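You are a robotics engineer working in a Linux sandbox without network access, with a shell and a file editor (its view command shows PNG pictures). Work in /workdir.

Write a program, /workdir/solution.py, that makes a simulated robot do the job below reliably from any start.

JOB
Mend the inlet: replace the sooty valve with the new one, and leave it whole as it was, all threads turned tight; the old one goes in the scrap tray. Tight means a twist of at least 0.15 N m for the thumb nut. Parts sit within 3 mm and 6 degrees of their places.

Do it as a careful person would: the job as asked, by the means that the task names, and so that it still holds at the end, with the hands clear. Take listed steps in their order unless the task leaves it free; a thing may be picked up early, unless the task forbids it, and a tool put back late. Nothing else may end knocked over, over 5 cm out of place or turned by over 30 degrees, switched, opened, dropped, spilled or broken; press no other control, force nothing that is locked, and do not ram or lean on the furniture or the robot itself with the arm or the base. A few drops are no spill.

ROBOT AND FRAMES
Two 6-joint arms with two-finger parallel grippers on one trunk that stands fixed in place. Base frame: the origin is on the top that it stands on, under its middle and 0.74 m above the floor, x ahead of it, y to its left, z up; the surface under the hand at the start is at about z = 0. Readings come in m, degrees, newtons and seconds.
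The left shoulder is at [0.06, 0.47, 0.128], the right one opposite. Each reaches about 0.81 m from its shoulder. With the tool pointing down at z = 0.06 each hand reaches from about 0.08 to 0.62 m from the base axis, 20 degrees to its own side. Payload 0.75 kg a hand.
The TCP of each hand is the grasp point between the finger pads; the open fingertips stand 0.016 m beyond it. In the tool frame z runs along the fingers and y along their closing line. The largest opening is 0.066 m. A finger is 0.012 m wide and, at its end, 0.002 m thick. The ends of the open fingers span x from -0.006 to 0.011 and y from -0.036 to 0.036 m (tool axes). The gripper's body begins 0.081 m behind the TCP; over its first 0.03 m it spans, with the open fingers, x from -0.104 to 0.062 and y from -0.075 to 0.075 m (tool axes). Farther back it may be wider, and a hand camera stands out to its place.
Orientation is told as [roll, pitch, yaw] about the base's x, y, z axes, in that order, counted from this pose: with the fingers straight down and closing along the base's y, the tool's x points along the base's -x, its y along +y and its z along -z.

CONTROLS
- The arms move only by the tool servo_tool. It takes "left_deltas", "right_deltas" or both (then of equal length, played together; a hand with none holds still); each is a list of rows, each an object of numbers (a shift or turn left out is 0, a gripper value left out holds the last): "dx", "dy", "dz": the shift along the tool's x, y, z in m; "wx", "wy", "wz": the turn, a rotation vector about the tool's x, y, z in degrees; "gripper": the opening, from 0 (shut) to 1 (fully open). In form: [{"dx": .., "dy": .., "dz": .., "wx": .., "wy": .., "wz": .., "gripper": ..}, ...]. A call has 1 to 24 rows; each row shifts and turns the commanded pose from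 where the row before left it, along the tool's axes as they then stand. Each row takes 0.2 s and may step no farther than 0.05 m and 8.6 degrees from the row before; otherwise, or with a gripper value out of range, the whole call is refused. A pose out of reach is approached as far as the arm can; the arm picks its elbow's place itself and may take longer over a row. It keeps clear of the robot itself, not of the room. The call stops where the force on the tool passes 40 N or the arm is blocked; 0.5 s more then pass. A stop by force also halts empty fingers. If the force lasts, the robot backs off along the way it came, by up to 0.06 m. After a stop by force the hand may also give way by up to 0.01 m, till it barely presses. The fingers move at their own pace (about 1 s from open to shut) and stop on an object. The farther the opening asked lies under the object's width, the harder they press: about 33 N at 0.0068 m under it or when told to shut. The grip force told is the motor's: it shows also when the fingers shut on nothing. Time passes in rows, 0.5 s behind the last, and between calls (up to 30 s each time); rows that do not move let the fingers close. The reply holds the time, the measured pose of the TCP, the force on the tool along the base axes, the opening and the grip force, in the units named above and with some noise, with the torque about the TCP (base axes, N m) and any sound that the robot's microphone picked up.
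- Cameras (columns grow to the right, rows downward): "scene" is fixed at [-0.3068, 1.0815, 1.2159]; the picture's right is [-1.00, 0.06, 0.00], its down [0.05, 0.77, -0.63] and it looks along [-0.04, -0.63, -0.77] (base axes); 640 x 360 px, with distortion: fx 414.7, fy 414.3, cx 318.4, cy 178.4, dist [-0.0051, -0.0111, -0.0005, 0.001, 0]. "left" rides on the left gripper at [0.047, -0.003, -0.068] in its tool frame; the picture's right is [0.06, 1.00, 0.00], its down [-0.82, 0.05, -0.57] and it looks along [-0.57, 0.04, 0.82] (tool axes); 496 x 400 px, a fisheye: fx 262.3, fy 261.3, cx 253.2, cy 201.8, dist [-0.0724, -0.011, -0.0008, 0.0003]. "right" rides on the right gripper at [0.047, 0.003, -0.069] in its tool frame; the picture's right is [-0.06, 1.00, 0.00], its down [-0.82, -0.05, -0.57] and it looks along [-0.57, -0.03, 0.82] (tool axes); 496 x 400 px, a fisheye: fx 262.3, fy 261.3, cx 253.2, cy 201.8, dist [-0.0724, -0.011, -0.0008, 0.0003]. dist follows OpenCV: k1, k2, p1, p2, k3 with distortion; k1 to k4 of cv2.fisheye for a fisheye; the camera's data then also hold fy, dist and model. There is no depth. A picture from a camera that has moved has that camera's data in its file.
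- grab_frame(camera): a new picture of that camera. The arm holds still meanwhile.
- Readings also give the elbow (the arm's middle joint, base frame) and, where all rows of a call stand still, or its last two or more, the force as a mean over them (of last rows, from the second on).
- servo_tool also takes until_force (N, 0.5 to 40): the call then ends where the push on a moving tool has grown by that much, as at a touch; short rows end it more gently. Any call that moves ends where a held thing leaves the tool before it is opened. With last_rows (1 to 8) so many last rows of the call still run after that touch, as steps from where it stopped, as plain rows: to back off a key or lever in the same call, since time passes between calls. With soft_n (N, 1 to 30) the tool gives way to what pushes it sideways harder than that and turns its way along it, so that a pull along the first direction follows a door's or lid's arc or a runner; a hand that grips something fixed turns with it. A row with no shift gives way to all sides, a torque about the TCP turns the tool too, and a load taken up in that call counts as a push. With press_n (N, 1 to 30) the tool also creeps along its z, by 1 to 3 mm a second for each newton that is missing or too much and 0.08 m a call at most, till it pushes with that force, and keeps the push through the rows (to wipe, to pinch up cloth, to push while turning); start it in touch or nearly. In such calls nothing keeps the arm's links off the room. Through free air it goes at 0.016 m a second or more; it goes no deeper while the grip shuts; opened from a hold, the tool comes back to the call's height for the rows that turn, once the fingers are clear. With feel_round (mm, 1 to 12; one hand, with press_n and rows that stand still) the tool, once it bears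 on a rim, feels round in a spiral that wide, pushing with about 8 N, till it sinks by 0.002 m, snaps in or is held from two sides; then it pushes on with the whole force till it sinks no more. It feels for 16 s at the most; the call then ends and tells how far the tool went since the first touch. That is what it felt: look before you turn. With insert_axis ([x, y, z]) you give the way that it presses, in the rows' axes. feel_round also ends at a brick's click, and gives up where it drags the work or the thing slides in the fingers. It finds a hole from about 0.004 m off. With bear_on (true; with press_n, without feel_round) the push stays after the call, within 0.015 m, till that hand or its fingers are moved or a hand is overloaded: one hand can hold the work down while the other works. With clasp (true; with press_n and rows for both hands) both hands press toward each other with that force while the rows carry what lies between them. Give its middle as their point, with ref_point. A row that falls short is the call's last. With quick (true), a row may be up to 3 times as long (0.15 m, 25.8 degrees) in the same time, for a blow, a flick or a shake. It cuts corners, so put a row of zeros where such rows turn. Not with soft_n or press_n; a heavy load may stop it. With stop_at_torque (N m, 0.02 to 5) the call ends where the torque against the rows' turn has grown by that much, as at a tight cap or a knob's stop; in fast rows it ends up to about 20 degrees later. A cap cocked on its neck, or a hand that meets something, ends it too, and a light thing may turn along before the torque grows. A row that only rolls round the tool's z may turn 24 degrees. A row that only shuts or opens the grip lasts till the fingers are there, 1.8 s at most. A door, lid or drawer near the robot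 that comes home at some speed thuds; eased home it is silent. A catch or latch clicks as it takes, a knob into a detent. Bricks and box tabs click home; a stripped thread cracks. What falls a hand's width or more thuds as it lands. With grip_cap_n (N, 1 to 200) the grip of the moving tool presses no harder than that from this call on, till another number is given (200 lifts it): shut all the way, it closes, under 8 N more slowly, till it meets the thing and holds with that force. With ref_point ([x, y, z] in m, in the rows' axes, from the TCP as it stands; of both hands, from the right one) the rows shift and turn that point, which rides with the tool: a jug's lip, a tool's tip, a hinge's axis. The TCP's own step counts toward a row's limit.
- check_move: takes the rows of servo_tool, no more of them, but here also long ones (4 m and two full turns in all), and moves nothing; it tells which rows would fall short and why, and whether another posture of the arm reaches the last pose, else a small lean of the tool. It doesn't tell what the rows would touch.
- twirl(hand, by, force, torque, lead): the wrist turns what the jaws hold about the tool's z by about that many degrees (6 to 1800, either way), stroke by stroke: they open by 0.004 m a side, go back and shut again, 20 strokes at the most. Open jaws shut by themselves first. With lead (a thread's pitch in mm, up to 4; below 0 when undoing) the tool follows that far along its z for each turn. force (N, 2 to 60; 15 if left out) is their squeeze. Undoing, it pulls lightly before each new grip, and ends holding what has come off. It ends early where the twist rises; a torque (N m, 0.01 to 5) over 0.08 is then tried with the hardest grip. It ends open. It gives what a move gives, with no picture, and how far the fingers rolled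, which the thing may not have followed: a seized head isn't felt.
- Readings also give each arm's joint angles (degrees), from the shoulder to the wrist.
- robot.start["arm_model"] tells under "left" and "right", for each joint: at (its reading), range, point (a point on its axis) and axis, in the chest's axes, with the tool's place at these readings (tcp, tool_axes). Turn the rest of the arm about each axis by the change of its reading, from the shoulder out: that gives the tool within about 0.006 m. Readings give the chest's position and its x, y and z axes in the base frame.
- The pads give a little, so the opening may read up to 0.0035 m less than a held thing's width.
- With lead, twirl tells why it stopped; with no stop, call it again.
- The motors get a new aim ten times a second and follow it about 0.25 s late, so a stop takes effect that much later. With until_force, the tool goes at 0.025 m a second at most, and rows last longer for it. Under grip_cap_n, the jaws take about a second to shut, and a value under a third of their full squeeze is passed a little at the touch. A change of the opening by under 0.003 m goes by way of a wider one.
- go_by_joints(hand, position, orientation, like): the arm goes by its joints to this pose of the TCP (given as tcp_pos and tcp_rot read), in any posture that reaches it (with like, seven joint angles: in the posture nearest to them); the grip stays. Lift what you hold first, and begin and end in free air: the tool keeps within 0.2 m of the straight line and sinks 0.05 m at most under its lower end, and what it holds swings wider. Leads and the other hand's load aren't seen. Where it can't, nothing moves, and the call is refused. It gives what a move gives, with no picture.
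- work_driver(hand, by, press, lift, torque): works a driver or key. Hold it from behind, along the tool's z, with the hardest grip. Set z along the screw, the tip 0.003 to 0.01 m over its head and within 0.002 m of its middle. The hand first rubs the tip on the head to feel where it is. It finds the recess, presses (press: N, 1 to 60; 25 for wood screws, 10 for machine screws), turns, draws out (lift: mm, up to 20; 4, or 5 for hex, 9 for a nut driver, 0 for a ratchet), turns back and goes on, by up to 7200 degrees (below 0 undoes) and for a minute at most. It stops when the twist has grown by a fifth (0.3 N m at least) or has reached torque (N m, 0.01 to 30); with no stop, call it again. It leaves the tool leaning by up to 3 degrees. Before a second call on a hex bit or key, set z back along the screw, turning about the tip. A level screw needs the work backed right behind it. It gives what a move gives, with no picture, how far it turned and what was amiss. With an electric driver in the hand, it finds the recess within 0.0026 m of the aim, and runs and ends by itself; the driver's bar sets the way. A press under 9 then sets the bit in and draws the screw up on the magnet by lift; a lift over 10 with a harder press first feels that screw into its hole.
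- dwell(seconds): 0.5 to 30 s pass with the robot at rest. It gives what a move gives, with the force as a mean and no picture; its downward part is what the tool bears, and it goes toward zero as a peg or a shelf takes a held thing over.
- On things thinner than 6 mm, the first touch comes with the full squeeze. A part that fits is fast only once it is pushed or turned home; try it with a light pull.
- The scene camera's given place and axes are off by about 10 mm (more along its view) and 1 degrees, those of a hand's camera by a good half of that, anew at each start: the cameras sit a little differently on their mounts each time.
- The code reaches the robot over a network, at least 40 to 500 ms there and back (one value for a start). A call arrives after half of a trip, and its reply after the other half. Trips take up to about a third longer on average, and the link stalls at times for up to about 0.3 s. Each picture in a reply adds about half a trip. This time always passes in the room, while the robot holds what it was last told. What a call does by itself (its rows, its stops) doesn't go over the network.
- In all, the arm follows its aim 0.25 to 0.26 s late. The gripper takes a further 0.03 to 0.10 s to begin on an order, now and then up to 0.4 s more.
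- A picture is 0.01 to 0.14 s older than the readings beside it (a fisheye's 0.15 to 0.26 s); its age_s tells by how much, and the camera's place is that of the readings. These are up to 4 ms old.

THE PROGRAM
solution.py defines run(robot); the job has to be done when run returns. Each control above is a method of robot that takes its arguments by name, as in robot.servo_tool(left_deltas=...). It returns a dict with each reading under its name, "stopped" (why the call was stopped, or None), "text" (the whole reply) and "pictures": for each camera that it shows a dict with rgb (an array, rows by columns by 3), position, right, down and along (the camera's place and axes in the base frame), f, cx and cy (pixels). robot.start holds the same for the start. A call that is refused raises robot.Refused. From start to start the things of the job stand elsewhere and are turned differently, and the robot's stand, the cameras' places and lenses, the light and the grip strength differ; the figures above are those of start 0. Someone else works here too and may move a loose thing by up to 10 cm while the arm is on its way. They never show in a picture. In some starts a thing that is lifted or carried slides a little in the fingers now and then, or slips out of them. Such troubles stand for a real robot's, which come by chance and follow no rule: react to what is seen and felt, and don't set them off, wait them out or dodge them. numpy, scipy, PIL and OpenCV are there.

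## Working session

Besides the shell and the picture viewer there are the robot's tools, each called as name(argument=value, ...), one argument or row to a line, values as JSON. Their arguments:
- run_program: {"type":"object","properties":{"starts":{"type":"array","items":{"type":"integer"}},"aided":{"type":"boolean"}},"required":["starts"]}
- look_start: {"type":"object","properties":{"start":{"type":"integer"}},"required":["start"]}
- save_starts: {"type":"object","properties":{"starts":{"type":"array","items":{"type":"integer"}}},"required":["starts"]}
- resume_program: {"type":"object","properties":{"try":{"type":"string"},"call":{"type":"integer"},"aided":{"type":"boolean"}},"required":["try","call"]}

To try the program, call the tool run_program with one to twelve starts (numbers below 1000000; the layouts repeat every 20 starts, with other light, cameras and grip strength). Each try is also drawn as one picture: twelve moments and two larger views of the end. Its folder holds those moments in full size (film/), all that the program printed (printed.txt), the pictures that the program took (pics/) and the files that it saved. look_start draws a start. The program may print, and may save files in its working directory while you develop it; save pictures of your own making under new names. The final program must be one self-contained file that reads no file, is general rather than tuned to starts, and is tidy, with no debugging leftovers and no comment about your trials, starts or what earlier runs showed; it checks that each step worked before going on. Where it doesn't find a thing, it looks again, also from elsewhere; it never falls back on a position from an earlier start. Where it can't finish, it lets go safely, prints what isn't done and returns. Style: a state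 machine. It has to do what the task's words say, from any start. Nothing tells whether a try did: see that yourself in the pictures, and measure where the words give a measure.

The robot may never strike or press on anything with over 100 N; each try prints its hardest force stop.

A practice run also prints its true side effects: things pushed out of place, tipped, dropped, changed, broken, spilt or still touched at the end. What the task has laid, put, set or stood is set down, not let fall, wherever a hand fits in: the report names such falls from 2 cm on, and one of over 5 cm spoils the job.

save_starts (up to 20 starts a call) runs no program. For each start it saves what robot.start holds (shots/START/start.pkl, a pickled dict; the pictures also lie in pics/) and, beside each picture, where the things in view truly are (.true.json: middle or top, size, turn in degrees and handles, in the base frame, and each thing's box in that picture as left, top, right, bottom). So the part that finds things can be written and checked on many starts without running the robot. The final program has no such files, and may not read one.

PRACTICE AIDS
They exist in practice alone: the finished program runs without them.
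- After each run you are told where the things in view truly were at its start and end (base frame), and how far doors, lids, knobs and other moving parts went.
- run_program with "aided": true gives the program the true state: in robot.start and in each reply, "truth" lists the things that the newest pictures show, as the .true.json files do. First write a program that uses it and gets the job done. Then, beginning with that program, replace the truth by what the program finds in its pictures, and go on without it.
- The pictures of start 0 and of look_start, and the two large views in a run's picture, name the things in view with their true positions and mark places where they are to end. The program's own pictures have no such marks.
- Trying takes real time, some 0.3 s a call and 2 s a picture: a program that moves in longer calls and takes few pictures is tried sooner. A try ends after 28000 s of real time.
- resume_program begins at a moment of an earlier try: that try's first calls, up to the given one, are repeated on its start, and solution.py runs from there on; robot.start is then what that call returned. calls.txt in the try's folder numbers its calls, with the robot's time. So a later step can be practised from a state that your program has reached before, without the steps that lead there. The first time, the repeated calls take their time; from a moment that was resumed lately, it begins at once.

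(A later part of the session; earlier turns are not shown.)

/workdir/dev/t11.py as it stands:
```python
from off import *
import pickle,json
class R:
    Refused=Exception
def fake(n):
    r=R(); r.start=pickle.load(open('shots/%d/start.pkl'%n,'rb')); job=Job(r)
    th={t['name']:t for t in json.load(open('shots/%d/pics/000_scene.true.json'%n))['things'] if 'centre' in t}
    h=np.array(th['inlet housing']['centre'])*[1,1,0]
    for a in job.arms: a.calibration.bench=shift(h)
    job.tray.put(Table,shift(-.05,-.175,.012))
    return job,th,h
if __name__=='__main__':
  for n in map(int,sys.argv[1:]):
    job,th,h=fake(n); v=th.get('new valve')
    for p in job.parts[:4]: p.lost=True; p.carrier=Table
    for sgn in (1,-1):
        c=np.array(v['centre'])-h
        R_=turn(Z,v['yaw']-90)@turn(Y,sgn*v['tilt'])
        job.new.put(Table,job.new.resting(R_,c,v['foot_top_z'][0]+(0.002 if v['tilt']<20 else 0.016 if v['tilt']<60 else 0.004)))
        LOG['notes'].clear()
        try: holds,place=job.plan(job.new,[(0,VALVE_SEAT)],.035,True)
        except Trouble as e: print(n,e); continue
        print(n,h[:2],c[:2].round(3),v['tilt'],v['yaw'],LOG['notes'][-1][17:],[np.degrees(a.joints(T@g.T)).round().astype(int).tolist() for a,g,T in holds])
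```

```bash
cd /workdir && cat src/70_hands.py src/75_nuts.py
```

```text
# ------------------------------------------------------------------ handling the parts

class Hands(Planner):
    """Picking parts up, passing them on, setting them down and putting them over the studs."""

    def approach(self, part, places, lift, seating=False):
        """Plans the way of a part, looks at it closely and brings the open fingers round it."""
        for _ in range(4):
            holds, place = self.plan(part, places, lift, seating)
            arm, grasp, T = holds[0]
            entry = inverse(part.place) @ T @ grasp.T
            self.take_turn(arm)
            self.travel(arm, self.reachable(arm, part.place @ entry @ shift(0, 0, -0.04)), grasp.opening)
            view = self.look(arm)
            if not (view.anchored if self.seated(part) else self.locate(arm, view, part)):
                if not self.seated(part):
                    part.lose()
                raise Trouble(f"the {part.name} is not where it was")
            goal = part.place @ entry
            if (np.less(distance(goal, T @ grasp.T), (0.012, 15)).all() and self.ease(arm, goal) < np.inf
                    and self.crowding(self.obstacles(arm, [part]), goal, grasp.opening) < np.inf):
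                self.move(arm, arm.line(self.reachable(arm, goal @ shift(0, 0, -0.022))))
                self.move(arm, arm.line(goal, 0.008))
                arm.settle(goal, 0.001)
                return holds, place
        raise Trouble(f"the {part.name} keeps out of reach")

    def close(self, arm, part, grasp):
        arm.grip(0, 15)
        note('close', arm.width, grasp.width)
        if not -0.004 < arm.width - grasp.width < (0.015 if grasp.skews[1:] else 0.003):
            arm.grip(grasp.opening)
            raise Trouble(f"the fingers did not close on the {part.name} as they should")
        arm.grip(0, 35)
        self.hold(arm, part, grasp)

    def hold(self, arm, part, grasp):
        """Notes that the fingers have centred and squared a part between them."""
        held = inverse(arm.pose) @ part.place
        square = aligning(held[:3, :3] @ grasp.T[:3, 1], Y) @ pose(held[:3, :3])
        part.put(arm, arm.pose @ shift(apply(held, grasp.contact) * (1, 0, 1)) @ square @ shift(-grasp.contact))
        part.grasp, arm.load = grasp, part

    def check_hold(self, arm):
        """Looks at the held part, to see that it is still there and how it sits."""
        part, view = arm.load, self.look(arm)
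        view.shows_load = self.measure_hold(arm, view)
        note('hold', arm.width, mm(six(part.offset @ part.grasp.T)))
        if abs(arm.width - part.grasp.width + 0.0005) > 0.0045:
            raise Trouble(f"the {part.name} has slipped")
        return view

    def lift(self, arm, height):
        self.move(arm, arm.line(self.reachable(arm, raised(arm.pose, min(height, 0.03))), 0.006))
        if height > 0.03:
            self.move(arm, arm.line(self.reachable(arm, raised(arm.pose, height - 0.03))))
        self.check_hold(arm)

    def fetch(self, part, places, lift, seating=False):
        """Takes a part up in a grasp that serves one of the places; gives the arm and that place."""
        holds, place = self.approach(part, places, lift, seating)
        arm, grasp, _ = holds[0]
        clear = 0.04 if self.seated(part) else 0.025
        self.close(arm, part, grasp)
        self.lift(arm, clear)
        for taker, grasp, T in holds[1:]:
            self.pass_on(arm, taker, grasp, T)
            arm = taker
        return arm, place

    def pass_on(self, giver, taker, grasp, T):
        """Hands the held part over at the pose T."""
        part = giver.load
        self.travel(giver, self.tool_for(part, T))
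        self.travel(taker, part.place @ grasp.T @ shift(0, 0, -0.045), grasp.opening)
        for back in (0.025, 0):
            fit = self.fit_part(taker, self.look(taker), part, part.place, around(grasp.contact, spread(0.005, 6)), 24)
            if not fit.sound:
                raise Trouble(f"the {part.name} is not seen in the other hand")
            part.put(giver, fit.place)
            self.move(taker, taker.line(part.place @ grasp.T @ shift(0, 0, -back), 0.008))
        taker.settle(part.place @ grasp.T, 0.001)
        opening = part.grasp.width + 0.012
        self.close(taker, part, grasp)
        self.withdraw(giver, opening)
        self.take_turn(taker)
        self.check_hold(taker)

    def tool_for(self, part, T):
        return T @ inverse(part.offset)

    def hover(self, arm, place, height):
        """Brings the held part over its place and measures it there."""
        self.travel(arm, self.reachable(arm, self.tool_for(arm.load, raised(place, height))))
        return self.check_hold(arm)

    def touch_down(self, arm, goal, beyond):
        """Lowers the hand to goal and on, by beyond at the most, till something bears it."""
        self.move(arm, arm.line(raised(goal, 0.002), 0.006), touching=True)
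        for depth in np.arange(0.001, beyond, 0.002):
            self.move(arm, arm.line(raised(goal, -depth), 0.003), touching=True)
            if (arm.pose - goal)[2, 3] + depth > 0.0025:
                return True
        return False

    def withdraw(self, arm, opening):
        arm.grip(opening)
        arm.load = None
        arm.aim = arm.q + np.clip(arm.aim - arm.q, -FRICTION_BAND, FRICTION_BAND)
        self.move(arm, arm.line(self.reachable(arm, arm.pose @ shift(0, 0, -0.04)), 0.008))

    def release(self, arm, carrier, place):
        part = arm.load
        part.put(carrier, place)
        self.withdraw(arm, min(arm.width + 0.011, part.grasp.opening))

    def set_down(self, arm, place):
        part = arm.load
        self.hover(arm, place, 0.02)
        goal = self.tool_for(part, place)
        self.move(arm, arm.line(raised(goal, 0.008), 0.008))
        arm.settle(raised(goal, 0.008), 0.0015)
        self.touch_down(arm, goal, 0.02)
        note('set down', part.name, mm(gap(part.place, place)))
        self.release(arm, Table, part.place)
        if not self.locate(arm, self.look(arm), part):
            part.lose()
            raise Trouble(f"the {part.name} is not seen where it was set down")
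        note('lies', part.name, mm(gap(part.place, place)))

    def put_over_studs(self, arm, seat):
        """Puts the held part over the studs, in line with its seat on the housing."""
        part, tips = arm.load, STUD_TOP - seat[2, 3]

        def goal(height, aside=(0, 0)):
            return shift(*aside, 0) @ self.tool_for(part, self.housing.pose @ raised(seat, height))

        if part is self.new:
            self.travel(arm, self.reachable(arm, raised(goal(tips), 0.03) @ shift(-0.05, 0, 0)))
            self.look(arm)
        self.hover(arm, self.housing.pose @ seat, tips + 0.012)
        for aside in [(0, 0), *ring(0.0012, n=7)[[0, 3, 6, 2, 5, 1, 4]], *ring(0.0022, n=7)]:
            self.move(arm, arm.line(goal(tips + 0.003), 0.004))
            if not self.check_hold(arm).shows_load:
                raise Trouble(f"the {part.name} is not seen in the fingers")
            arm.settle(goal(tips + 0.002, aside), 0.0005, part.offset[:3, 3], 6)
            note('over', mm(gap(part.place, self.housing.pose @ raised(seat, tips))))
            self.move(arm, arm.line(goal(tips - 0.0055, aside), 0.002), touching=True)
            self.housing.unsettle(0.0005)
            felt, seen = part.place[2, 3], self.check_hold(arm).shows_load
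            note('seen', mm(gap(part.place, self.housing.pose @ raised(seat, tips))), 'felt %.1f' % (1000 * (felt - STUD_TOP)))
            if seen and max(felt, part.place[2, 3]) < STUD_TOP - 0.002:
                return
        raise Trouble(f"the {part.name} does not go over the studs")

    def seat_flange(self, part, seat):
        """Fetches a valve or the manifold and slides it down the studs to its seat."""
        arm, place = self.fetch(part, [(0, self.housing.pose @ seat)], 0.035, seating=True)
        seat = part.nearest_twin(seat, inverse(self.housing.pose) @ place)
        self.put_over_studs(arm, seat)
        self.touch_down(arm, self.tool_for(part, self.housing.pose @ seat), 0.008)
        note('home', mm(gap(part.place, self.housing.pose @ seat)))
        self.housing.unsettle(0.0005)
        self.release(arm, Table, part.place)
        if not self.find_on_housing(arm, self.look(arm), part) or not self.seated(part):
            raise Trouble(f"the {part.name} is not down on its seat")

    def put_away(self, arm):
        """Sets down what a hand holds in whatever way it can."""
        part, obstacles = arm.load, self.obstacles(arm)
        places = [(cost + 0.5 * k + self.ease(arm, self.tool_for(part, T), 0.02), T) for cost, spot in self.parking(part)
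                  for k, R in enumerate(part.lying) for yaw in range(0, 360, 45)
                  for T in [part.resting(turn(Z, yaw) @ R, spot[:2, 3], self.ground(spot[:3, 3]))] if self.tool_for(part, T)[2, 2] < -0.5]
        for cost, T in sorted(places, key=lambda option: option[0]):
            if cost < np.inf and self.crowding(obstacles, self.tool_for(part, T), arm.width + 0.011) < np.inf:
                return self.set_down(arm, T)
        raise Trouble(f"there is no place for the {part.name}")
# ------------------------------------------------------------------ turning the nuts

SWING = 150             # the wrist rolls from this many degrees on one side to as many on the other
STROKE = SWING / 180 * 0.001
TIGHT = 0.27            # N m, well over the 0.15 asked for


class Fitter(Hands):
    """Turning a nut that stands on a stud, stroke by stroke."""

    def height(self, nut):
        return nut.offset[2, 3] - NUT_SEATS[0][2, 3]

    def gauge(self, arm, nut):
        """Measures how high a nut stands on its stud."""
        fit = self.fit_part(arm, self.look(arm), nut, nut.place, spread((0.0004, 0.0004, 0.003), 0.5), 8)
        if fit.good < 20 or fit.share < 0.45:
            nut.lose()
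            raise Trouble("a thumb nut is not seen on its stud")
        nut.offset = raised(nut.offset, (fit.place - nut.place)[2, 3])
        note('gauge', round(1000 * self.height(nut), 1))

    def on_stud(self, arm, nut, grasp):
        """The nut's pose on its stud, turned like the hand."""
        like = arm.pose @ inverse(grasp.T)
        return shift(nut.place[:3, 3]) @ aligning(like[:3, 2], Z) @ pose(like[:3, :3])

    def regrip(self, arm, nut, grasp, roll, gauge, force=30):
        """Lets go of the nut, rolls the wrist back and grips it anew."""
        arm.grip(0.03)
        if not arm.roll(roll):
            raise Trouble(f"the {arm.name} hand cannot turn freely")
        self.housing.unsettle(0.0003)
        if gauge:
            self.gauge(arm, nut)
        arm.settle(self.on_stud(arm, nut, grasp) @ grasp.T, 0.0012)
        arm.grip(0, force)
        note('grip', arm.width, mm(gap(arm.pose, self.on_stud(arm, nut, grasp) @ grasp.T))[:3], arm.twist)
        if abs(arm.width - grasp.width + 0.001) > 0.004:
            raise Trouble("the fingers missed a thumb nut")

    def comes_off(self, arm, nut, grasp):
        """Pulls lightly at the gripped nut: takes it if it comes, and eases off if it holds."""
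        before, place = arm.pose, self.on_stud(arm, nut, grasp)
        self.move(arm, arm.line(raised(before, 0.005), 0.003), touching=True)
        self.housing.unsettle(0.001)
        note('pull', mm(gap(arm.pose, before))[:3], arm.width, arm.twist)
        if (arm.pose - before)[2, 3] < 0.0025:
            arm.servo(arm.rows_to(arm.joints(before)))
            return False
        nut.put(arm, arm.pose @ inverse(before) @ place)
        self.hold(arm, nut, grasp)
        return True

    def take_off(self, nut):
        [(arm, grasp, _)], place = self.approach(nut, self.parking(nut), 0.02)
        for stroke in range(16):
            self.regrip(arm, nut, grasp, SWING, gauge=stroke % 3 == 0)
            arm.roll(-SWING)
            nut.offset = raised(nut.offset, STROKE)
            if (self.height(nut) > THREAD + STROKE / 2 or stroke > 8) and self.comes_off(arm, nut, grasp):
                self.lift(arm, 0.015)
                return self.set_down(arm, place)
        raise Trouble("a thumb nut does not come off")

    def turn_on(self, arm, nut):
        """One stroke clockwise, bearing down lightly; False if the nut came to a stop."""
        for to in (0, SWING):
            if not arm.roll(to, 8, stop_at_torque=0.12):
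                return False
            nut.offset = raised(nut.offset, -STROKE / 2)
        return arm.twist < 0.12

    def put_on(self, nut):
        """Puts a nut on a free stud and gives it a first turn."""
        arm, place = self.fetch(nut, [(0, self.housing.pose @ seat) for seat in self.seats(nut)], 0.03, seating=True)
        seat = min(self.seats(nut), key=lambda seat: distance(self.housing.pose @ seat, place)[0])
        seat = min((seat @ turn(Z, yaw) for yaw in range(0, 360, 5)),
                   key=lambda T: abs(np.degrees(arm.joints(self.tool_for(nut, self.housing.pose @ T))[5]) + SWING))
        self.put_over_studs(arm, seat)
        true_in_hand = np.linalg.norm(nut.offset[:2, 3]) < 0.0025 and angle(nut.offset[:3, 2], -Z) < 4
        nut.put(self.housing, self.housing.pose @ raised(seat, nut.place[2, 3] - seat[2, 3]))
        arm.load = None
        note('true', true_in_hand, self.height(nut))
        if true_in_hand:
            self.turn_on(arm, nut)
        self.withdraw(arm, 0.03)

    def wring(self, arm):
        """Turns a seated nut on, a little at a time, till the twist is enough."""
        for _ in range(12):
            arm.roll(np.degrees(arm.aim[5]) + 3)
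            note('wring', np.degrees([arm.aim[5], arm.q[5]]).round(1), arm.twist, arm.width)
            if arm.twist >= TIGHT or arm.aim[5] > JOINT_HIGH[5]:
                break
        return arm.twist >= TIGHT

    def run_down(self, nut):
        """Turns a nut down its stud and tight."""
        [(arm, grasp, _)], _ = self.approach(nut, [(0, nut.place)], 0)
        stops = 0
        for stroke in range(14):
            self.regrip(arm, nut, grasp, -SWING + 17 * stops, gauge=stroke % 3 == 0 or stops, force=30 + 5 * stops)
            self.move(arm, arm.line(raised(arm.pose, -0.002), 0.003), touching=True)
            if self.turn_on(arm, nut):
                continue
            stops += 1
            if self.height(nut) < 0.002 and self.wring(arm):
                arm.roll(np.degrees(arm.q[5]))
                self.withdraw(arm, 0.03)
                self.housing.unsettle(0.001)
                self.gauge(arm, nut)
                return self.height(nut) < 0.0015
            if stops == 4:
                break
        self.withdraw(arm, 0.03)
        return False
```

```bash
cd /workdir && cat src/80_job.py dev/hooks.py build.py dev/mock.py
```

```text
# ------------------------------------------------------------------ the job

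class Job(Fitter):
    """The state machine: each state is a method that gives the name of the next."""

    def __init__(self, robot):
        super().__init__(robot)
        self.robot, self.surveyed, self.tight, self.troubles, self.looked = robot, False, [], [], []

    def run(self, state="find_bench"):
        while state != "end":
            try:
                state = getattr(self, state)()
            except (Trouble, self.robot.Refused) as trouble:
                print(f"{state}: {trouble}")
                note('TROUBLE', trouble)
                self.troubles.append(state)
                state = "give_up" if self.troubles.count(state) > 5 or len(self.troubles) > 15 else "recover"

    def find_bench(self):
        """Finds the housing roughly, in the first pictures or from farther viewpoints."""
        pictures = self.robot.start["pictures"]
        for arm in self.arms:
            arm.measure_mount(View(pictures[arm.name]))
        views = [(View(pictures[arm.name], arm.gains), arm.camera) for arm in self.arms]
        for x in (0.22, 0.36, None):
            score, bench = max((find_plate(*seen, (0.1, 0.5), (-0.25, 0.25), range(-30, 31, 10)) for seen in views),
                               key=lambda found: found[0])
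            if score > 0.45:
                break
            if x is None:
                print("Nothing is done: the housing is not to be seen.")
                return "end"
            for arm in self.arms:
                arm.follow(arm.line(downward((x, 0.14 * arm.side, 0.34))))
            views = [(arm.picture(), arm.camera) for arm in self.arms]
        for arm in self.arms:
            arm.calibration.bench = bench
        return "survey"

    def survey(self):
        """Each arm looks at the housing from two sides, which shows how the arm is bent."""
        for arm in self.arms[::-1]:
            self.take_turn(arm)
            self.travel(arm, self.reachable(arm, self.housing.pose @ downward((0.01, 0.06 * arm.side, 0.24))))
            self.find_housing(arm, first=not self.surveyed)
            self.travel(arm, self.reachable(arm, self.housing.pose @ downward((0, 0.06 * arm.side, 0.2), -70 * arm.side)))
            self.look(arm)
        self.surveyed = True
        return "choose"

    def choose(self):
        """The step that the state of the parts calls for."""
        if any(part.lost for part in self.parts):
            return "search"
        if self.seated(self.old):
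            if any(map(self.seated, self.nuts)):
                return "unscrew"
            return "lift_manifold" if self.seated(self.manifold) else "scrap_old"
        steps = [("scrap_old", self.in_tray(self.old.middle)), ("fit_valve", self.seated(self.new)),
                 ("fit_manifold", self.seated(self.manifold)),
                 ("tighten", all(nut in self.tight for nut in self.nuts if self.seated(nut))),
                 ("start_nut", all(map(self.seated, self.nuts)))]
        return next((step for step, done in steps if not done), "inspect")

    def search(self):
        """Looks for a lost part from one more place: near where it was, closely at what resembles it, then all over."""
        part = next(part for part in self.parts if part.lost)
        if part.leads is None:
            last = part.middle * (1, 1, 0)
            spots = sorted((np.array([x, y, 0]) for x in (0.07, -0.16) for y in (-0.36, -0.18, 0, 0.18, 0.36)),
                           key=lambda spot: np.linalg.norm(spot - last))
            part.leads, self.looked = [(spot, 0.23) for spot in [last, last] + 2 * spots], []
        if not part.leads:
            print(f"search: the {part.name} is nowhere to be seen")
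            return "give_up"
        spot, height = part.leads.pop(0)
        before = [T for seen, was, T in self.looked if np.linalg.norm(seen - spot) < 0.03 and was == height]
        for arm, goal in self.vantages(spot, height):
            if all(distance(goal, T)[1] > 80 for T in before):
                self.looked.append((spot, height, goal))
                self.take_turn(arm)
                self.travel(arm, goal, FULL_OPENING)
                view = self.look(arm)
                if not (self.find_on_housing(arm, view, part) or self.locate(arm, view, part)):
                    known = [seen for seen, was, *_ in self.looked + part.leads if was < 0.2]
                    hints = [p for p in view.hints if sum(np.linalg.norm(p - seen) < 0.04 for seen in known) < 2]
                    part.leads[:0] = [(p, 0.12) for p in hints[:2]]
                note('found', part.name, not part.lost, mm(six(part.place)))
                break
        return "choose"

    def unscrew(self):
        self.take_off(next(filter(self.seated, self.nuts)))
        return "choose"

    def lift_manifold(self):
        self.set_down(*self.fetch(self.manifold, self.parking(self.manifold), 0.02))
        return "choose"

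    def scrap_old(self):
        places = [(0.2 * k + yaw % 180 / 60, self.tray.place @ self.old.resting(turn(Z, yaw) @ R, (0, 0), TRAY_FLOOR))
                  for k, R in enumerate(self.old.lying) for yaw in (0, 180)]
        arm, place = self.fetch(self.old, places, 0.04)
        in_tray = inverse(self.tray.place) @ place
        if not any(self.locate(arm, self.hover(arm, place, height), self.tray) for height in (0.06, 0.15)):
            self.tray.lose()
            raise Trouble("the scrap tray is not where it was")
        self.set_down(arm, self.tray.place @ in_tray)
        return "choose"

    def fit_valve(self):
        self.seat_flange(self.new, VALVE_SEAT)
        return "choose"

    def fit_manifold(self):
        self.seat_flange(self.manifold, MANIFOLD_SEAT)
        return "choose"

    def start_nut(self):
        self.put_on(next(nut for nut in self.nuts if not self.seated(nut)))
        return "choose"

    def tighten(self):
        nut = next(nut for nut in self.nuts if self.seated(nut) and nut not in self.tight)
        if self.run_down(nut):
            self.tight.append(nut)
            return "choose"
        if self.height(nut) > 0.002:
            self.take_off(nut)
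        raise Trouble("a thumb nut did not come tight")

    def inspect(self):
        """Sees that the old valve still lies in the tray, and takes the hands away."""
        arm = self.arms[int(self.tray.middle[1] < self.arms[0].base[1, 3])]
        self.take_turn(arm)
        self.travel(arm, self.reachable(arm, downward((*self.tray.middle[:2], 0.2))), FULL_OPENING)
        view = self.look(arm)
        for part in (self.tray, self.old):
            if not self.locate(arm, view, part):
                part.lose()
        if self.choose() != "inspect":
            raise Trouble("the sooty valve is not seen in the tray")
        self.travel(arm, self.home(arm))
        print("Done: the new valve is in, both nuts are tight and the sooty valve lies in the scrap tray.")
        return "end"

    def recover(self):
        """Frees both hands, and looks the housing over anew."""
        for arm in sorted(self.arms, key=lambda arm: arm.load is not None):
            self.free_hand(arm)
            self.travel(arm, self.home(arm))
        return "survey"

    def free_hand(self, arm):
        part = arm.load
        if part:
            arm.grip(0, 35)
            if arm.width > max(part.grasp.width / 2, 0.002):
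                self.move(arm, arm.line(self.reachable(arm, raised(arm.pose, 0.03)), 0.006))
                self.measure_hold(arm, self.look(arm))
                return self.put_away(arm)
            part.lose()
        if distance(arm.pose, self.home(arm))[0] > 0.05:
            self.withdraw(arm, arm.width + 0.01 if arm.squeeze > 3 else arm.width)
        arm.load = None

    def give_up(self):
        """Lowers what is held till it rests, lets go and tells what is left."""
        for arm in self.arms:
            try:
                if arm.load:
                    self.touch_down(arm, arm.pose, arm.pose[2, 3])
                    self.release(arm, Table, arm.load.place)
                self.free_hand(arm)
                self.travel(arm, self.home(arm))
            except (Trouble, self.robot.Refused) as trouble:
                print(f"give_up: {trouble}")
        left = [("the sooty valve is not in the scrap tray", self.in_tray(self.old.middle) and not self.old.lost),
                ("the new valve is not fitted", self.seated(self.new)),
                ("the manifold is not on its seat", self.seated(self.manifold)),
                ("the nuts have not both been tightened", len(self.tight) == len(self.nuts))]
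        print("Not finished:", "; ".join(text for text, done in left if not done) or "the last check failed")
        return "end"


def run(robot):
    Job(robot).run()
import pickle, traceback, time, base64, zlib
np.set_printoptions(linewidth=200, suppress=True, precision=4)
LOG = dict(calls=[], learn=[], fits=[], notes=[], moves=[])
STATE = None
def mm(x): return np.r_[x[:3]*1e3, np.degrees(x[3:])].round(1) + 0
def note(*a):
    LOG['notes'].append('%d ' % Spy.n + ' '.join(' '.join(str(x) for x in a).split()).replace('[ ', '[').replace(' ]', ']'))
class Spy:
    n = 0
    def __init__(s, robot): s.r = robot; s.start = robot.start; s.Refused = robot.Refused
    def __getattr__(s, name):
        f = getattr(s.r, name)
        def call(**k):
            Spy.n += 1
            o = f(**k)
            c = {a: b for a, b in o.items() if a != 'pictures'}
            if 'pictures' in o: c['pictures'] = {h: {a: b for a, b in p.items() if a != 'rgb'} for h, p in o['pictures'].items()}
            LOG['calls'].append((Spy.n, name, k, c))
            return o
        return call
_pic = Arm.picture
def picture(s):
    v = _pic(s); v.id = (Spy.n, s.name); v.q = s.q.copy(); v.width = s.width; return v
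Arm.picture = picture
_learn = Belief.learn
def learn(s, function, fit, floor):
    pred = function(s.x)
    _learn(s, function, fit, floor)
    LOG['learn'].append(dict(n=Spy.n, what=function.__name__, id=getattr(fit.view, 'id', None), q=getattr(fit.view, 'q', None), T=fit.T, info=fit.info, pull=fit.pull, pred=pred, post=function(s.x), x=s.x.copy(), good=fit.good, sought=fit.sought))
Belief.learn = learn
_fit = Fit.__init__
def fit_init(s, view, lines, prior, *a, **k):
    _fit(s, view, lines, prior, *a, **k); s.view = view
    LOG['fits'].append(dict(id=getattr(view, 'id', None), prior=prior, T=s.T, good=s.good, sought=s.sought, score=s.score, px=view.pixels(apply(s.T, s.points)).astype(np.float32), misses=s.misses.astype(np.float32),
                            all=np.vstack([np.zeros((0, 2))]+[view.pixels(apply(s.T, l[0])) for l in lines(inverse(s.T)[:3, 3])]).astype(np.float32)))
Fit.__init__ = fit_init
_follow = Arm.follow
def follow(s, path, *a, **k):
    q0, t0 = s.q.copy(), s.pose
    r = _follow(s, path, *a, **k)
    LOG['moves'].append(dict(n=Spy.n, arm=s.name, q0=q0, goal=path[-1], q=s.q.copy(), miss=gap(s.pose, s.tool(path[-1])), way=gap(s.tool(path[-1]), t0), stopped=s.stopped, k=k))
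    return r
Arm.follow = follow
def _wrap(name):
    f = getattr(Job, name)
    def g(s):
        note('==', name)
        robot = s.robot
        for a in s.arms + [s]: a.robot = None
        open('state_%03d.pkl' % Spy.n, 'wb').write(dumps((name, Spy.n, s)))
        for a in s.arms + [s]: a.robot = robot
        return f(s)
    setattr(Job, name, g)
import io
class _P(pickle.Pickler):
    def persistent_id(s, o):
        return _NAMES.get(id(o))
class _U(pickle.Unpickler):
    def persistent_load(s, n): return eval(n)
_NAMES = {id(v): k for k, v in list(globals().items()) if isinstance(v, Shape) or (isinstance(v, type) and v.__module__ == Job.__module__) or k.endswith('_GRASPS')}
for _k in [k for k in _NAMES.values() if k.endswith('_GRASPS')]:
    for _i, _g in enumerate(globals()[_k]): _NAMES[id(_g)] = '%s[%d]' % (_k, _i)
def dumps(o):
    b = io.BytesIO(); _P(b).dump(o); return b.getvalue()
def loads(b): return _U(io.BytesIO(b)).load()
for _n in [n for n, f in vars(Job).items() if callable(f) and f.__code__.co_argcount == 1 and not n.startswith('_') and n != 'choose']: _wrap(_n)
_look = Bench.look
def look(s, arm, view=None):
    t0, h0, n = arm.pose, s.housing.pose, len(LOG['fits']); v = _look(s, arm, view)
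    note('look', arm.name[0], ' '.join('%d/%d' % (f['good'], f['sought']) for f in LOG['fits'][n:]), 'corr', mm(gap(arm.pose, t0)), 'slid', mm(gap(s.housing.pose, h0))[[0, 1, 5]], 'at', (1000 * arm.pose[:3, 3]).round().astype(int)); return v
Bench.look = look
_fp = Bench.fit_part
def fit_part(s, arm, view, part, T, *a, **k):
    f = _fp(s, arm, view, part, T, *a, **k)
    LOG['fits'][-1].update(part=part.name, gains=arm.gains, sound=f.sound)
    if f.sound or not (a[2:] or part.lost): note('  fit', part.name, '%d/%d' % (f.good, f.sought), 'moved', mm(gap(f.place, T)), 'tilt %.0f' % angle(f.place[:3, 2], Z)); return f
Bench.fit_part = fit_part
_plan = Planner.plan
def plan(s, part, *a):
    t = time.process_time(); holds, place = _plan(s, part, *a)
    note('plan', part.name, *['%s g%d %s' % (arm.name, part.grasps.index(g), (1000 * T[:3, 3]).round()) for arm, g, T in holds], 'to', (1000 * place[:3, 3]).round(), 'cpu %.1f' % (time.process_time() - t)); return holds, place
Planner.plan = plan
def resume(robot):
    name, Spy.n, job = loads(zlib.decompress(base64.b64decode(STATE)))
    for a in job.arms + [job]: a.robot = robot
    return job, name
def main(robot):
    if not STATE: return _run(robot)
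    job, state = resume(robot)
    job.run(state)
_run = globals().get('run')
def run(robot):
    t = time.process_time()
    try: main(Spy(robot))
    except Exception: print(traceback.format_exc()[-1500:])
    pickle.dump(LOG, open('log.pkl', 'wb'))
    open('notes.txt', 'w').write('\n'.join(LOG['notes']) + '\n')
    print('calls', Spy.n, 'pics', sum(c[1] == 'grab_frame' for c in LOG['calls']), 'cpu %.0f' % (time.process_time() - t))
"""python3 build.py [--final] [dev files...] [--state pkl]  -> solution.py"""
import sys,glob,base64,zlib
args=sys.argv[1:]
final='--final' in args
state=None
if '--state' in args:
    i=args.index('--state'); state=args[i+1]; del args[i:i+2]
files=sorted(glob.glob('/workdir/src/*.py'))
if not final: files+=['/workdir/dev/hooks.py']+args
txt='\n\n'.join(open(f).read().rstrip('\n')+'\n' for f in files)
if state: txt+='\nSTATE=%r\n'%base64.b64encode(zlib.compress(open(state,'rb').read())).decode()
compile(txt,'solution.py','exec')
open('/workdir/solution.py','w').write(txt)
print(len(txt.splitlines()),'lines')
"""kinematic mock: python3 dev/mock.py layouts N.. | drop PART seed count"""
from off import *
import off,pickle,json,time
from t11 import fake
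class V: anchored=True; shows_load=True; hints=[]
WAY=[0]
def follow(s,path,touching=False,opening=None):
    for q in path:
        if s.load: WAY[0]+=np.linalg.norm((s.tool(q)-s.pose)[:3,3])
        s.q=np.array(q)
    s.aim=s.q.copy()
    if opening is not None: s.width=opening
    return True
def grip(s,o,f=0): s.width=o; s.squeeze=0; return True
def roll(s,to,*a,**k): s.q=np.r_[s.q[:5],np.radians(to)]; s.aim=s.q.copy(); return True
Arm.follow,Arm.grip,Arm.roll=follow,grip,roll
Bench.look=lambda s,arm,view=None:V()
Bench.locate=lambda s,a,v,p:True
Bench.measure_hold=lambda s,a,v:True
class F: sound=True
def fp(s,a,v,p,T,*x): f=F(); f.place=T; return f
Bench.fit_part=fp
def foh(s,a,v,p): p.put(s.housing,p.place); return True
Bench.find_on_housing=foh
def close(s,arm,part,g): arm.width=g.width-.0005; s.hold(arm,part,g)
Hands.close=close
def td(s,arm,goal,b): arm.follow(arm.line(goal)); return True
Hands.touch_down=td
def take_off(s,nut):
    [(arm,g,_)],place=s.approach(nut,s.parking(nut),.02); arm.roll(-SWING)
    nut.put(arm,raised(s.on_stud(arm,nut,g),.0)); close(s,arm,nut,g); s.lift(arm,.027); s.set_down(arm,place)
def run_down(s,nut):
    [(arm,g,_)],_=s.approach(nut,[(0,nut.place)],0); nut.offset=raised(nut.offset,-s.height(nut)); s.withdraw(arm,.03); return True
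Fitter.take_off,Fitter.run_down=take_off,run_down
Fitter.turn_on=lambda s,a,n:a.roll(SWING)
off.dumps=lambda o:b''
os.makedirs('/tmp/mock',exist_ok=True)
def layout(n,sgn=1):
    os.chdir('/workdir'); job,th,h=fake(n); os.chdir('/tmp/mock'); v=th['new valve']; c=np.array(v['centre'])-h
    job.new.put(Table,job.new.resting(turn(Z,v['yaw']-90)@turn(Y,sgn*v['tilt']),c,v['foot_top_z'][0]+(0.002 if v['tilt']<20 else 0.016 if v['tilt']<60 else 0.004)))
    for a in job.arms: a.follow([a.joints(job.home(a))])
    return job
def go(job,stop=lambda s:False):
    out=[]; LOG['notes'].clear()
    while True:
        st=job.choose()
        if st=='inspect' or stop(st): return out
        WAY[0]=0; t=time.process_time()
        try: getattr(job,st)(); 
        except Trouble as e: return out+['%s FAIL %s'%(st,e)]
        if st!='tighten': out.append('%s %.2f'%(st[:9],WAY[0]))
if __name__=='__main__' and sys.argv[1]=='layouts':
    for n in map(int,sys.argv[2:]):
        job=layout(n,1 if n<100 else -1); t=time.process_time(); o=go(job)
        print(n,job.arms[0].base[:2,3].round(2),' '.join(x.split(' ',1)[1] for x in o),'|',' '.join(x.split(' to ')[1].split(' cpu')[0] for x in LOG['notes'] if ' plan ' in x)[:48].replace('.',''),'%.0fs'%(time.process_time()-t),flush=True)
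def stable(part,com):
    h=ConvexHull(part.shape.corners); eq=np.unique(h.equations.round(3),axis=0); out=[]
    # roll from random directions down to a local minimum of the centre's height
    rng=np.random.default_rng(0); P=part.shape.corners-com
    from scipy.optimize import minimize
    for _ in range(150):
        d=unit(rng.normal(size=3))
        for s in np.geomspace(.1,.002,400):
            c=unit(d+s*rng.normal(size=(12,3))); hh=(P@c.T).max(0)
            if hh.min()<(P@d).max(): d=c[hh.argmin()]
        for o in out:
            if angle(o[0],d)<6: o[1]+=1; break
        else: out.append([d,1])
    return sorted(out,key=lambda o:-o[1])
COM=dict(nut=(0,0,.025),manifold=(-.008,0,.011),new=(0,0,0),old=(0,0,0))
def scenario(kind,rng,lies):
    n=int(rng.integers(20)); job=layout(n); H=job.housing
    for p in job.nuts+[job.manifold]:
        c,T=min(job.parking(p),key=lambda o:o[0]+rng.random()*.5); p.put(Table,T)
    if kind!='old': job.old.put(Table,job.tray.place@job.old.resting(np.eye(4),(0,0),TRAY_FLOOR))
    if kind in('nut','manifold'): job.new.put(H,VALVE_SEAT)
    if kind=='nut':
        job.manifold.put(H,MANIFOLD_SEAT)
        if rng.random()<.5: job.nuts[1].put(H,NUT_SEATS[rng.integers(2)]); job.tight.append(job.nuts[1])
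    part=job.nuts[0] if kind=='nut' else getattr(job,kind)
    w=np.array([l[1] for l in lies],float)
    while True:
        d=lies[rng.choice(len(lies),p=w/w.sum())][0]
        if kind=='nut': d=np.array([np.hypot(*d[:2]),0,d[2]])
        p=np.r_[rng.uniform(-.22,.14),rng.uniform(-.33,.33 if kind!='old' else .1),0]
        T=part.resting(turn(Z,rng.uniform(0,360))@aligning(d,-Z),p,job.ground(p)); part.put(Table,T)
        pts=apply(T,part.skin)
        if job.open_ground(p) and min(s.clearance(apply(b,pts)) for s,b in job.obstacles(job.arms[0],[part]))>-.0005 and not(kind=='old' and job.in_tray(p)): return n,job,part,p,d
if __name__=='__main__' and sys.argv[1]=='drop':
    kind=sys.argv[2]; job=layout(0); lies=stable(job.nuts[0] if kind=='nut' else getattr(job,kind),np.array(COM[kind]))
    if kind!='nut': print([(l[0].round(2).tolist(),l[1]) for l in lies])
    ok=hand=0
    for seed in range(int(sys.argv[3]),int(sys.argv[4])):
        n,job,part,p,d=scenario(kind,np.random.default_rng(seed),lies); k=[0]
        want=dict(nut='start_nut',manifold='fit_manifold',new='fit_valve',old='scrap_old')[kind]
        o=go(job,lambda st:job.seated(part) or (kind=='old' and job.in_tray(part.middle)))
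        plans=[x for x in LOG['notes'] if ' plan ' in x]
        if 'FAIL' in o[-1]: print(seed,'L%d'%n,(p[:2]*1000).round(),'down',d.round(2),'z->',part.place[:3,2].round(1),o[-1][:70],flush=True)
        else: ok+=1; hand+=any('left' in x and 'right' in x for x in plans)
    print(kind,'ok',ok,'handovers',hand)
```

View /workdir/runs/013_start1/film.png

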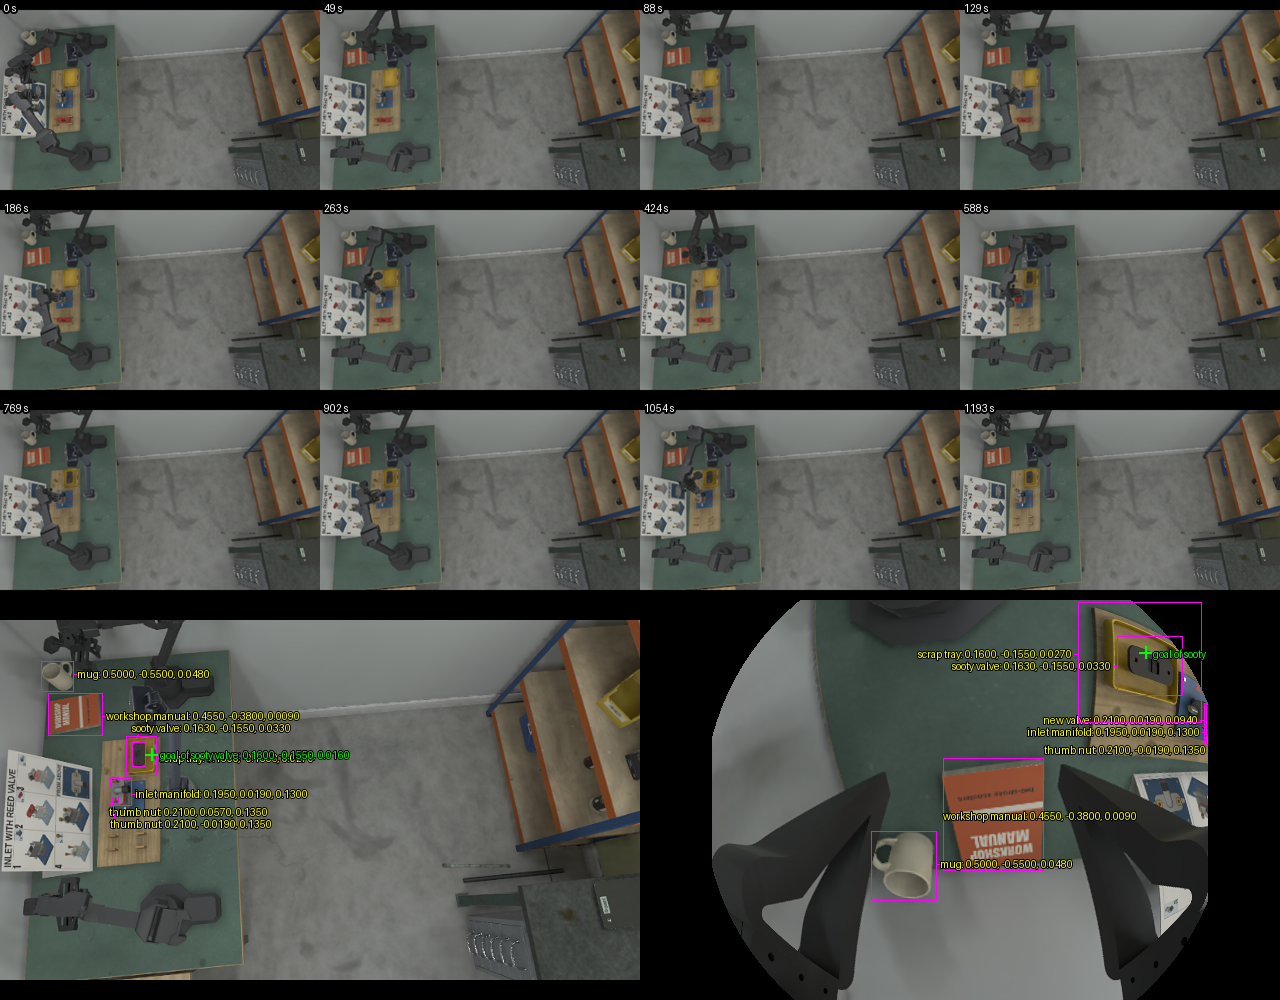

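```bash
cd /workdir && cat dev/off.py dev/sub.py dev/sum.sh dev/t11.py dev/t15.py dev/show.py; ls runs/013_start1 | head -40
```

```text
"""offline: from off import *; job,name=load('runs/007_start0/state_013.pkl')"""
import glob,sys,os
sys.path.insert(0,'/workdir/dev')
for _f in sorted(glob.glob('/workdir/src/*.py'))+['/workdir/dev/hooks.py']: exec(compile(open(_f).read(),_f,'exec'))
from mont import mont
def load(f):
    name,n,job=loads(open(f,'rb').read()); return job,name
def runlog(run):
    d=sorted(glob.glob('/workdir/runs/%s*'%run))[0]; L=pickle.load(open(d+'/log.pkl','rb'))
    num=lambda f:int(os.path.basename(f).split('_')[0])
    fs=[f for f in sorted(glob.glob(d+'/pics/*.png'),key=num) if num(f)>0]
    cs=[c for c in L['calls'] if c[1]=='grab_frame']; L['pics']={}
    for f,c in zip(fs[-len(cs):],cs):
        p=dict(list(c[3]['pictures'].values())[0]); p['rgb']=cv2.imread(f)[:,:,::-1].copy(); L['pics'][c[0]]=p
    return L
def drawfit(v,fits,s=2,lines=None):
    im=cv2.resize(np.clip(v.rgb[:,:,::-1],0,255).astype(np.uint8),None,fx=s,fy=s,interpolation=cv2.INTER_CUBIC)
    for f in fits:
        if lines:
            for l in lines(inverse(f.T)[:3,3]):
                for a in v.pixels(apply(f.T,l[0])): cv2.circle(im,tuple(((a+.5)*s-.5).round().astype(int)),1,(255,0,255),-1)
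        for a,e in zip(v.pixels(apply(f.T,f.points)),f.misses):
            cv2.circle(im,tuple(((a+.5)*s-.5).round().astype(int)),1,(0,255,0) if abs(e)<.7 else (0,255,255) if e>0 else (0,0,255),-1)
    return im
def wire(im,v,T,pts,s,col=(255,0,255),closed=True):
    pts=np.asarray(pts,float)
    if closed: pts=np.vstack([pts,pts[:1]])
    q=np.vstack([np.linspace(a,b,8) for a,b in zip(pts,pts[1:])])
    cv2.polylines(im,[(((v.pixels(apply(T,q))+.5)*s-.5)*8).round().astype(np.int32)],False,col,1,cv2.LINE_AA,shift=3)
def zoom(v,s): return cv2.resize(np.clip(v.rgb[:,:,::-1],0,255).astype(np.uint8),None,fx=s,fy=s,interpolation=cv2.INTER_CUBIC)
def crop(im,c,h):
    im=cv2.copyMakeBorder(im,2*h,2*h,2*h,2*h,0); x,y=np.clip(np.asarray(c).astype(int)+2*h,h,np.array(im.shape[1::-1])-h); return im[y-h:y+h,x-h:x+h].copy()
def benchfit(L,n): return [f for f in L['fits'] if f['id'] and f['id'][0]==n][0]['T']
def sub(f,*pairs):
    s=open(f).read()
    for a,b in zip(pairs[::2],pairs[1::2]):
        assert a in s,(f,a)
        s=s.replace(a,b)
    open(f,'w').write(s)
def cut(f,a,b,new):
    s=open(f).read(); i=s.index(a); j=s.index(b,i) if b else len(s)
    open(f,'w').write(s[:i]+new+s[j:])
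for d in /workdir/runs/$1*; do echo "#### $(basename $d)"; grep -E "${2:-==|TROUBLE}" $d/notes.txt | cut -c1-${3:-130} | sed 's/== //' | tr '\n' '|'; echo; done
from off import *
import pickle,json
class R:
    Refused=Exception
def fake(n):
    r=R(); r.start=pickle.load(open('shots/%d/start.pkl'%n,'rb')); job=Job(r)
    th={t['name']:t for t in json.load(open('shots/%d/pics/000_scene.true.json'%n))['things'] if 'centre' in t}
    h=np.array(th['inlet housing']['centre'])*[1,1,0]
    for a in job.arms: a.calibration.bench=shift(h)
    job.tray.put(Table,shift(-.05,-.175,.012))
    return job,th,h
if __name__=='__main__':
  for n in map(int,sys.argv[1:]):
    job,th,h=fake(n); v=th.get('new valve')
    for p in job.parts[:4]: p.lost=True; p.carrier=Table
    for sgn in (1,-1):
        c=np.array(v['centre'])-h
        R_=turn(Z,v['yaw']-90)@turn(Y,sgn*v['tilt'])
        job.new.put(Table,job.new.resting(R_,c,v['foot_top_z'][0]+(0.002 if v['tilt']<20 else 0.016 if v['tilt']<60 else 0.004)))
        LOG['notes'].clear()
        try: holds,place=job.plan(job.new,[(0,VALVE_SEAT)],.035,True)
        except Trouble as e: print(n,e); continue
        print(n,h[:2],c[:2].round(3),v['tilt'],v['yaw'],LOG['notes'][-1][17:],[np.degrees(a.joints(T@g.T)).round().astype(int).tolist() for a,g,T in holds])
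import sys; a=sys.argv[:]; sys.argv=['x','none']
from mock import *
kind=a[1]; job=layout(0); lies=stable(job.nuts[0] if kind=='nut' else getattr(job,kind),np.array(COM[kind]))
_r=Bench.route
def route(s,arm,goal,op):
    p=_r(s,arm,goal,op)
    if not p:
        ob=s.obstacles(arm); w=max(arm.width,op or 0)
        print('  no way',arm.name,'load' if arm.load else '',np.degrees(arm.q).round(),'->',np.degrees(arm.joints(goal)).round(),(goal[:3,3]*1000).round(),'rooms',[round(1000*s.room(ob,T,w,arm.load),1) for T in (arm.pose,goal)],within_limits(arm.joints(goal),-2))
    return p
Bench.route=route
_o=Planner.options
def options(s,part,holds,places,lift,picking=False):
    f=_o(s,part,holds,places,lift,picking); print('  options',len(holds),'->',len(f),[(k[0].name[0],part.grasps.index(k[1])) for k in f][:8] if picking else ''); return f
Planner.options=options
_m=Planner.meeting
def meeting(s,part,g,a,t,b):
    c,T=_m(s,part,g,a,t,b); M.append(round(c,1)); return c,T
Planner.meeting=meeting
for seed in map(int,a[2:]):
    n,job,part,p,d=scenario(kind,np.random.default_rng(seed),lies); M=[]
    print(seed,go(job,lambda st:job.seated(part))[-1],M)
"""python3 dev/show.py RUN ids [-s scale] [-c cols] [-k crop] : pictures with the last fits drawn"""
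import sys,glob,pickle,cv2,numpy as np,argparse
sys.path.insert(0,'/workdir/dev')
from mont import mont
a=argparse.ArgumentParser();a.add_argument('run');a.add_argument('ids',nargs='*');a.add_argument('-c',type=int,default=3);a.add_argument('-s',type=float,default=1.3);a.add_argument('-k',type=int,nargs=4);a.add_argument('-n',action='store_true');a.add_argument('-o',default='tmp/m.png');a.add_argument('-m',type=int,default=3)
a=a.parse_args()
d=sorted(glob.glob('runs/%s*'%a.run))[0]
L=pickle.load(open(d+'/log.pkl','rb'))
fs=sorted(glob.glob(d+'/pics/*.png'),key=lambda f:int(f.split('/')[-1].split('_')[0]))
num=lambda f:int(f.split('/')[-1].split('_')[0])
calls=[c[0] for c in L['calls'] if c[1]=='grab_frame'];fs=[f for f in fs if num(f)>0];order=dict(zip(fs,calls));fs=list(order);num=order.get
if a.ids: fs=[f for i in a.ids for f in fs if int(i.split('-')[0])<=num(f)<=int(i.split('-')[-1])]
ims=[];s=a.s
for f in fs:
    im=cv2.resize(cv2.imread(f),None,fx=s,fy=s,interpolation=cv2.INTER_CUBIC)
    F=[x for x in L['fits'] if x['id'] and x['id'][0]==num(f) and x.get('keep',True)][-a.m:]
    if not a.n:
      for x in F:
        for p in x['all']: cv2.circle(im,tuple(((p+.5)*s-.5).round().astype(int)),1,(255,0,255),-1)
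        for p,e in zip(x['px'],x['misses']): cv2.circle(im,tuple(((p+.5)*s-.5).round().astype(int)),1,(0,255,0) if abs(e)<1 else (0,255,255) if e>0 else (0,0,255),-1)
    if a.k: im=im[int(a.k[1]*s):int(a.k[3]*s),int(a.k[0]*s):int(a.k[2]*s)].copy()
    cv2.putText(im,str(num(f))+f.split('_')[-1][0]+' '+' '.join('%d/%d'%(x['good'],x['sought']) for x in F),(3,14),0,0.5,(0,255,255),1)
    ims.append(im)
mont(ims,a.o,a.c)
calls.txt
film
film.png
log.pkl
notes.txt
pics
printed.txt
solution.py
state_000.pkl
state_010.pkl
state_013.pkl
state_016.pkl
state_082.pkl
state_141.pkl
state_162.pkl
state_181.pkl
state_228.pkl
state_255.pkl
state_289.pkl
state_357.pkl
state_383.pkl
state_444.pkl
```

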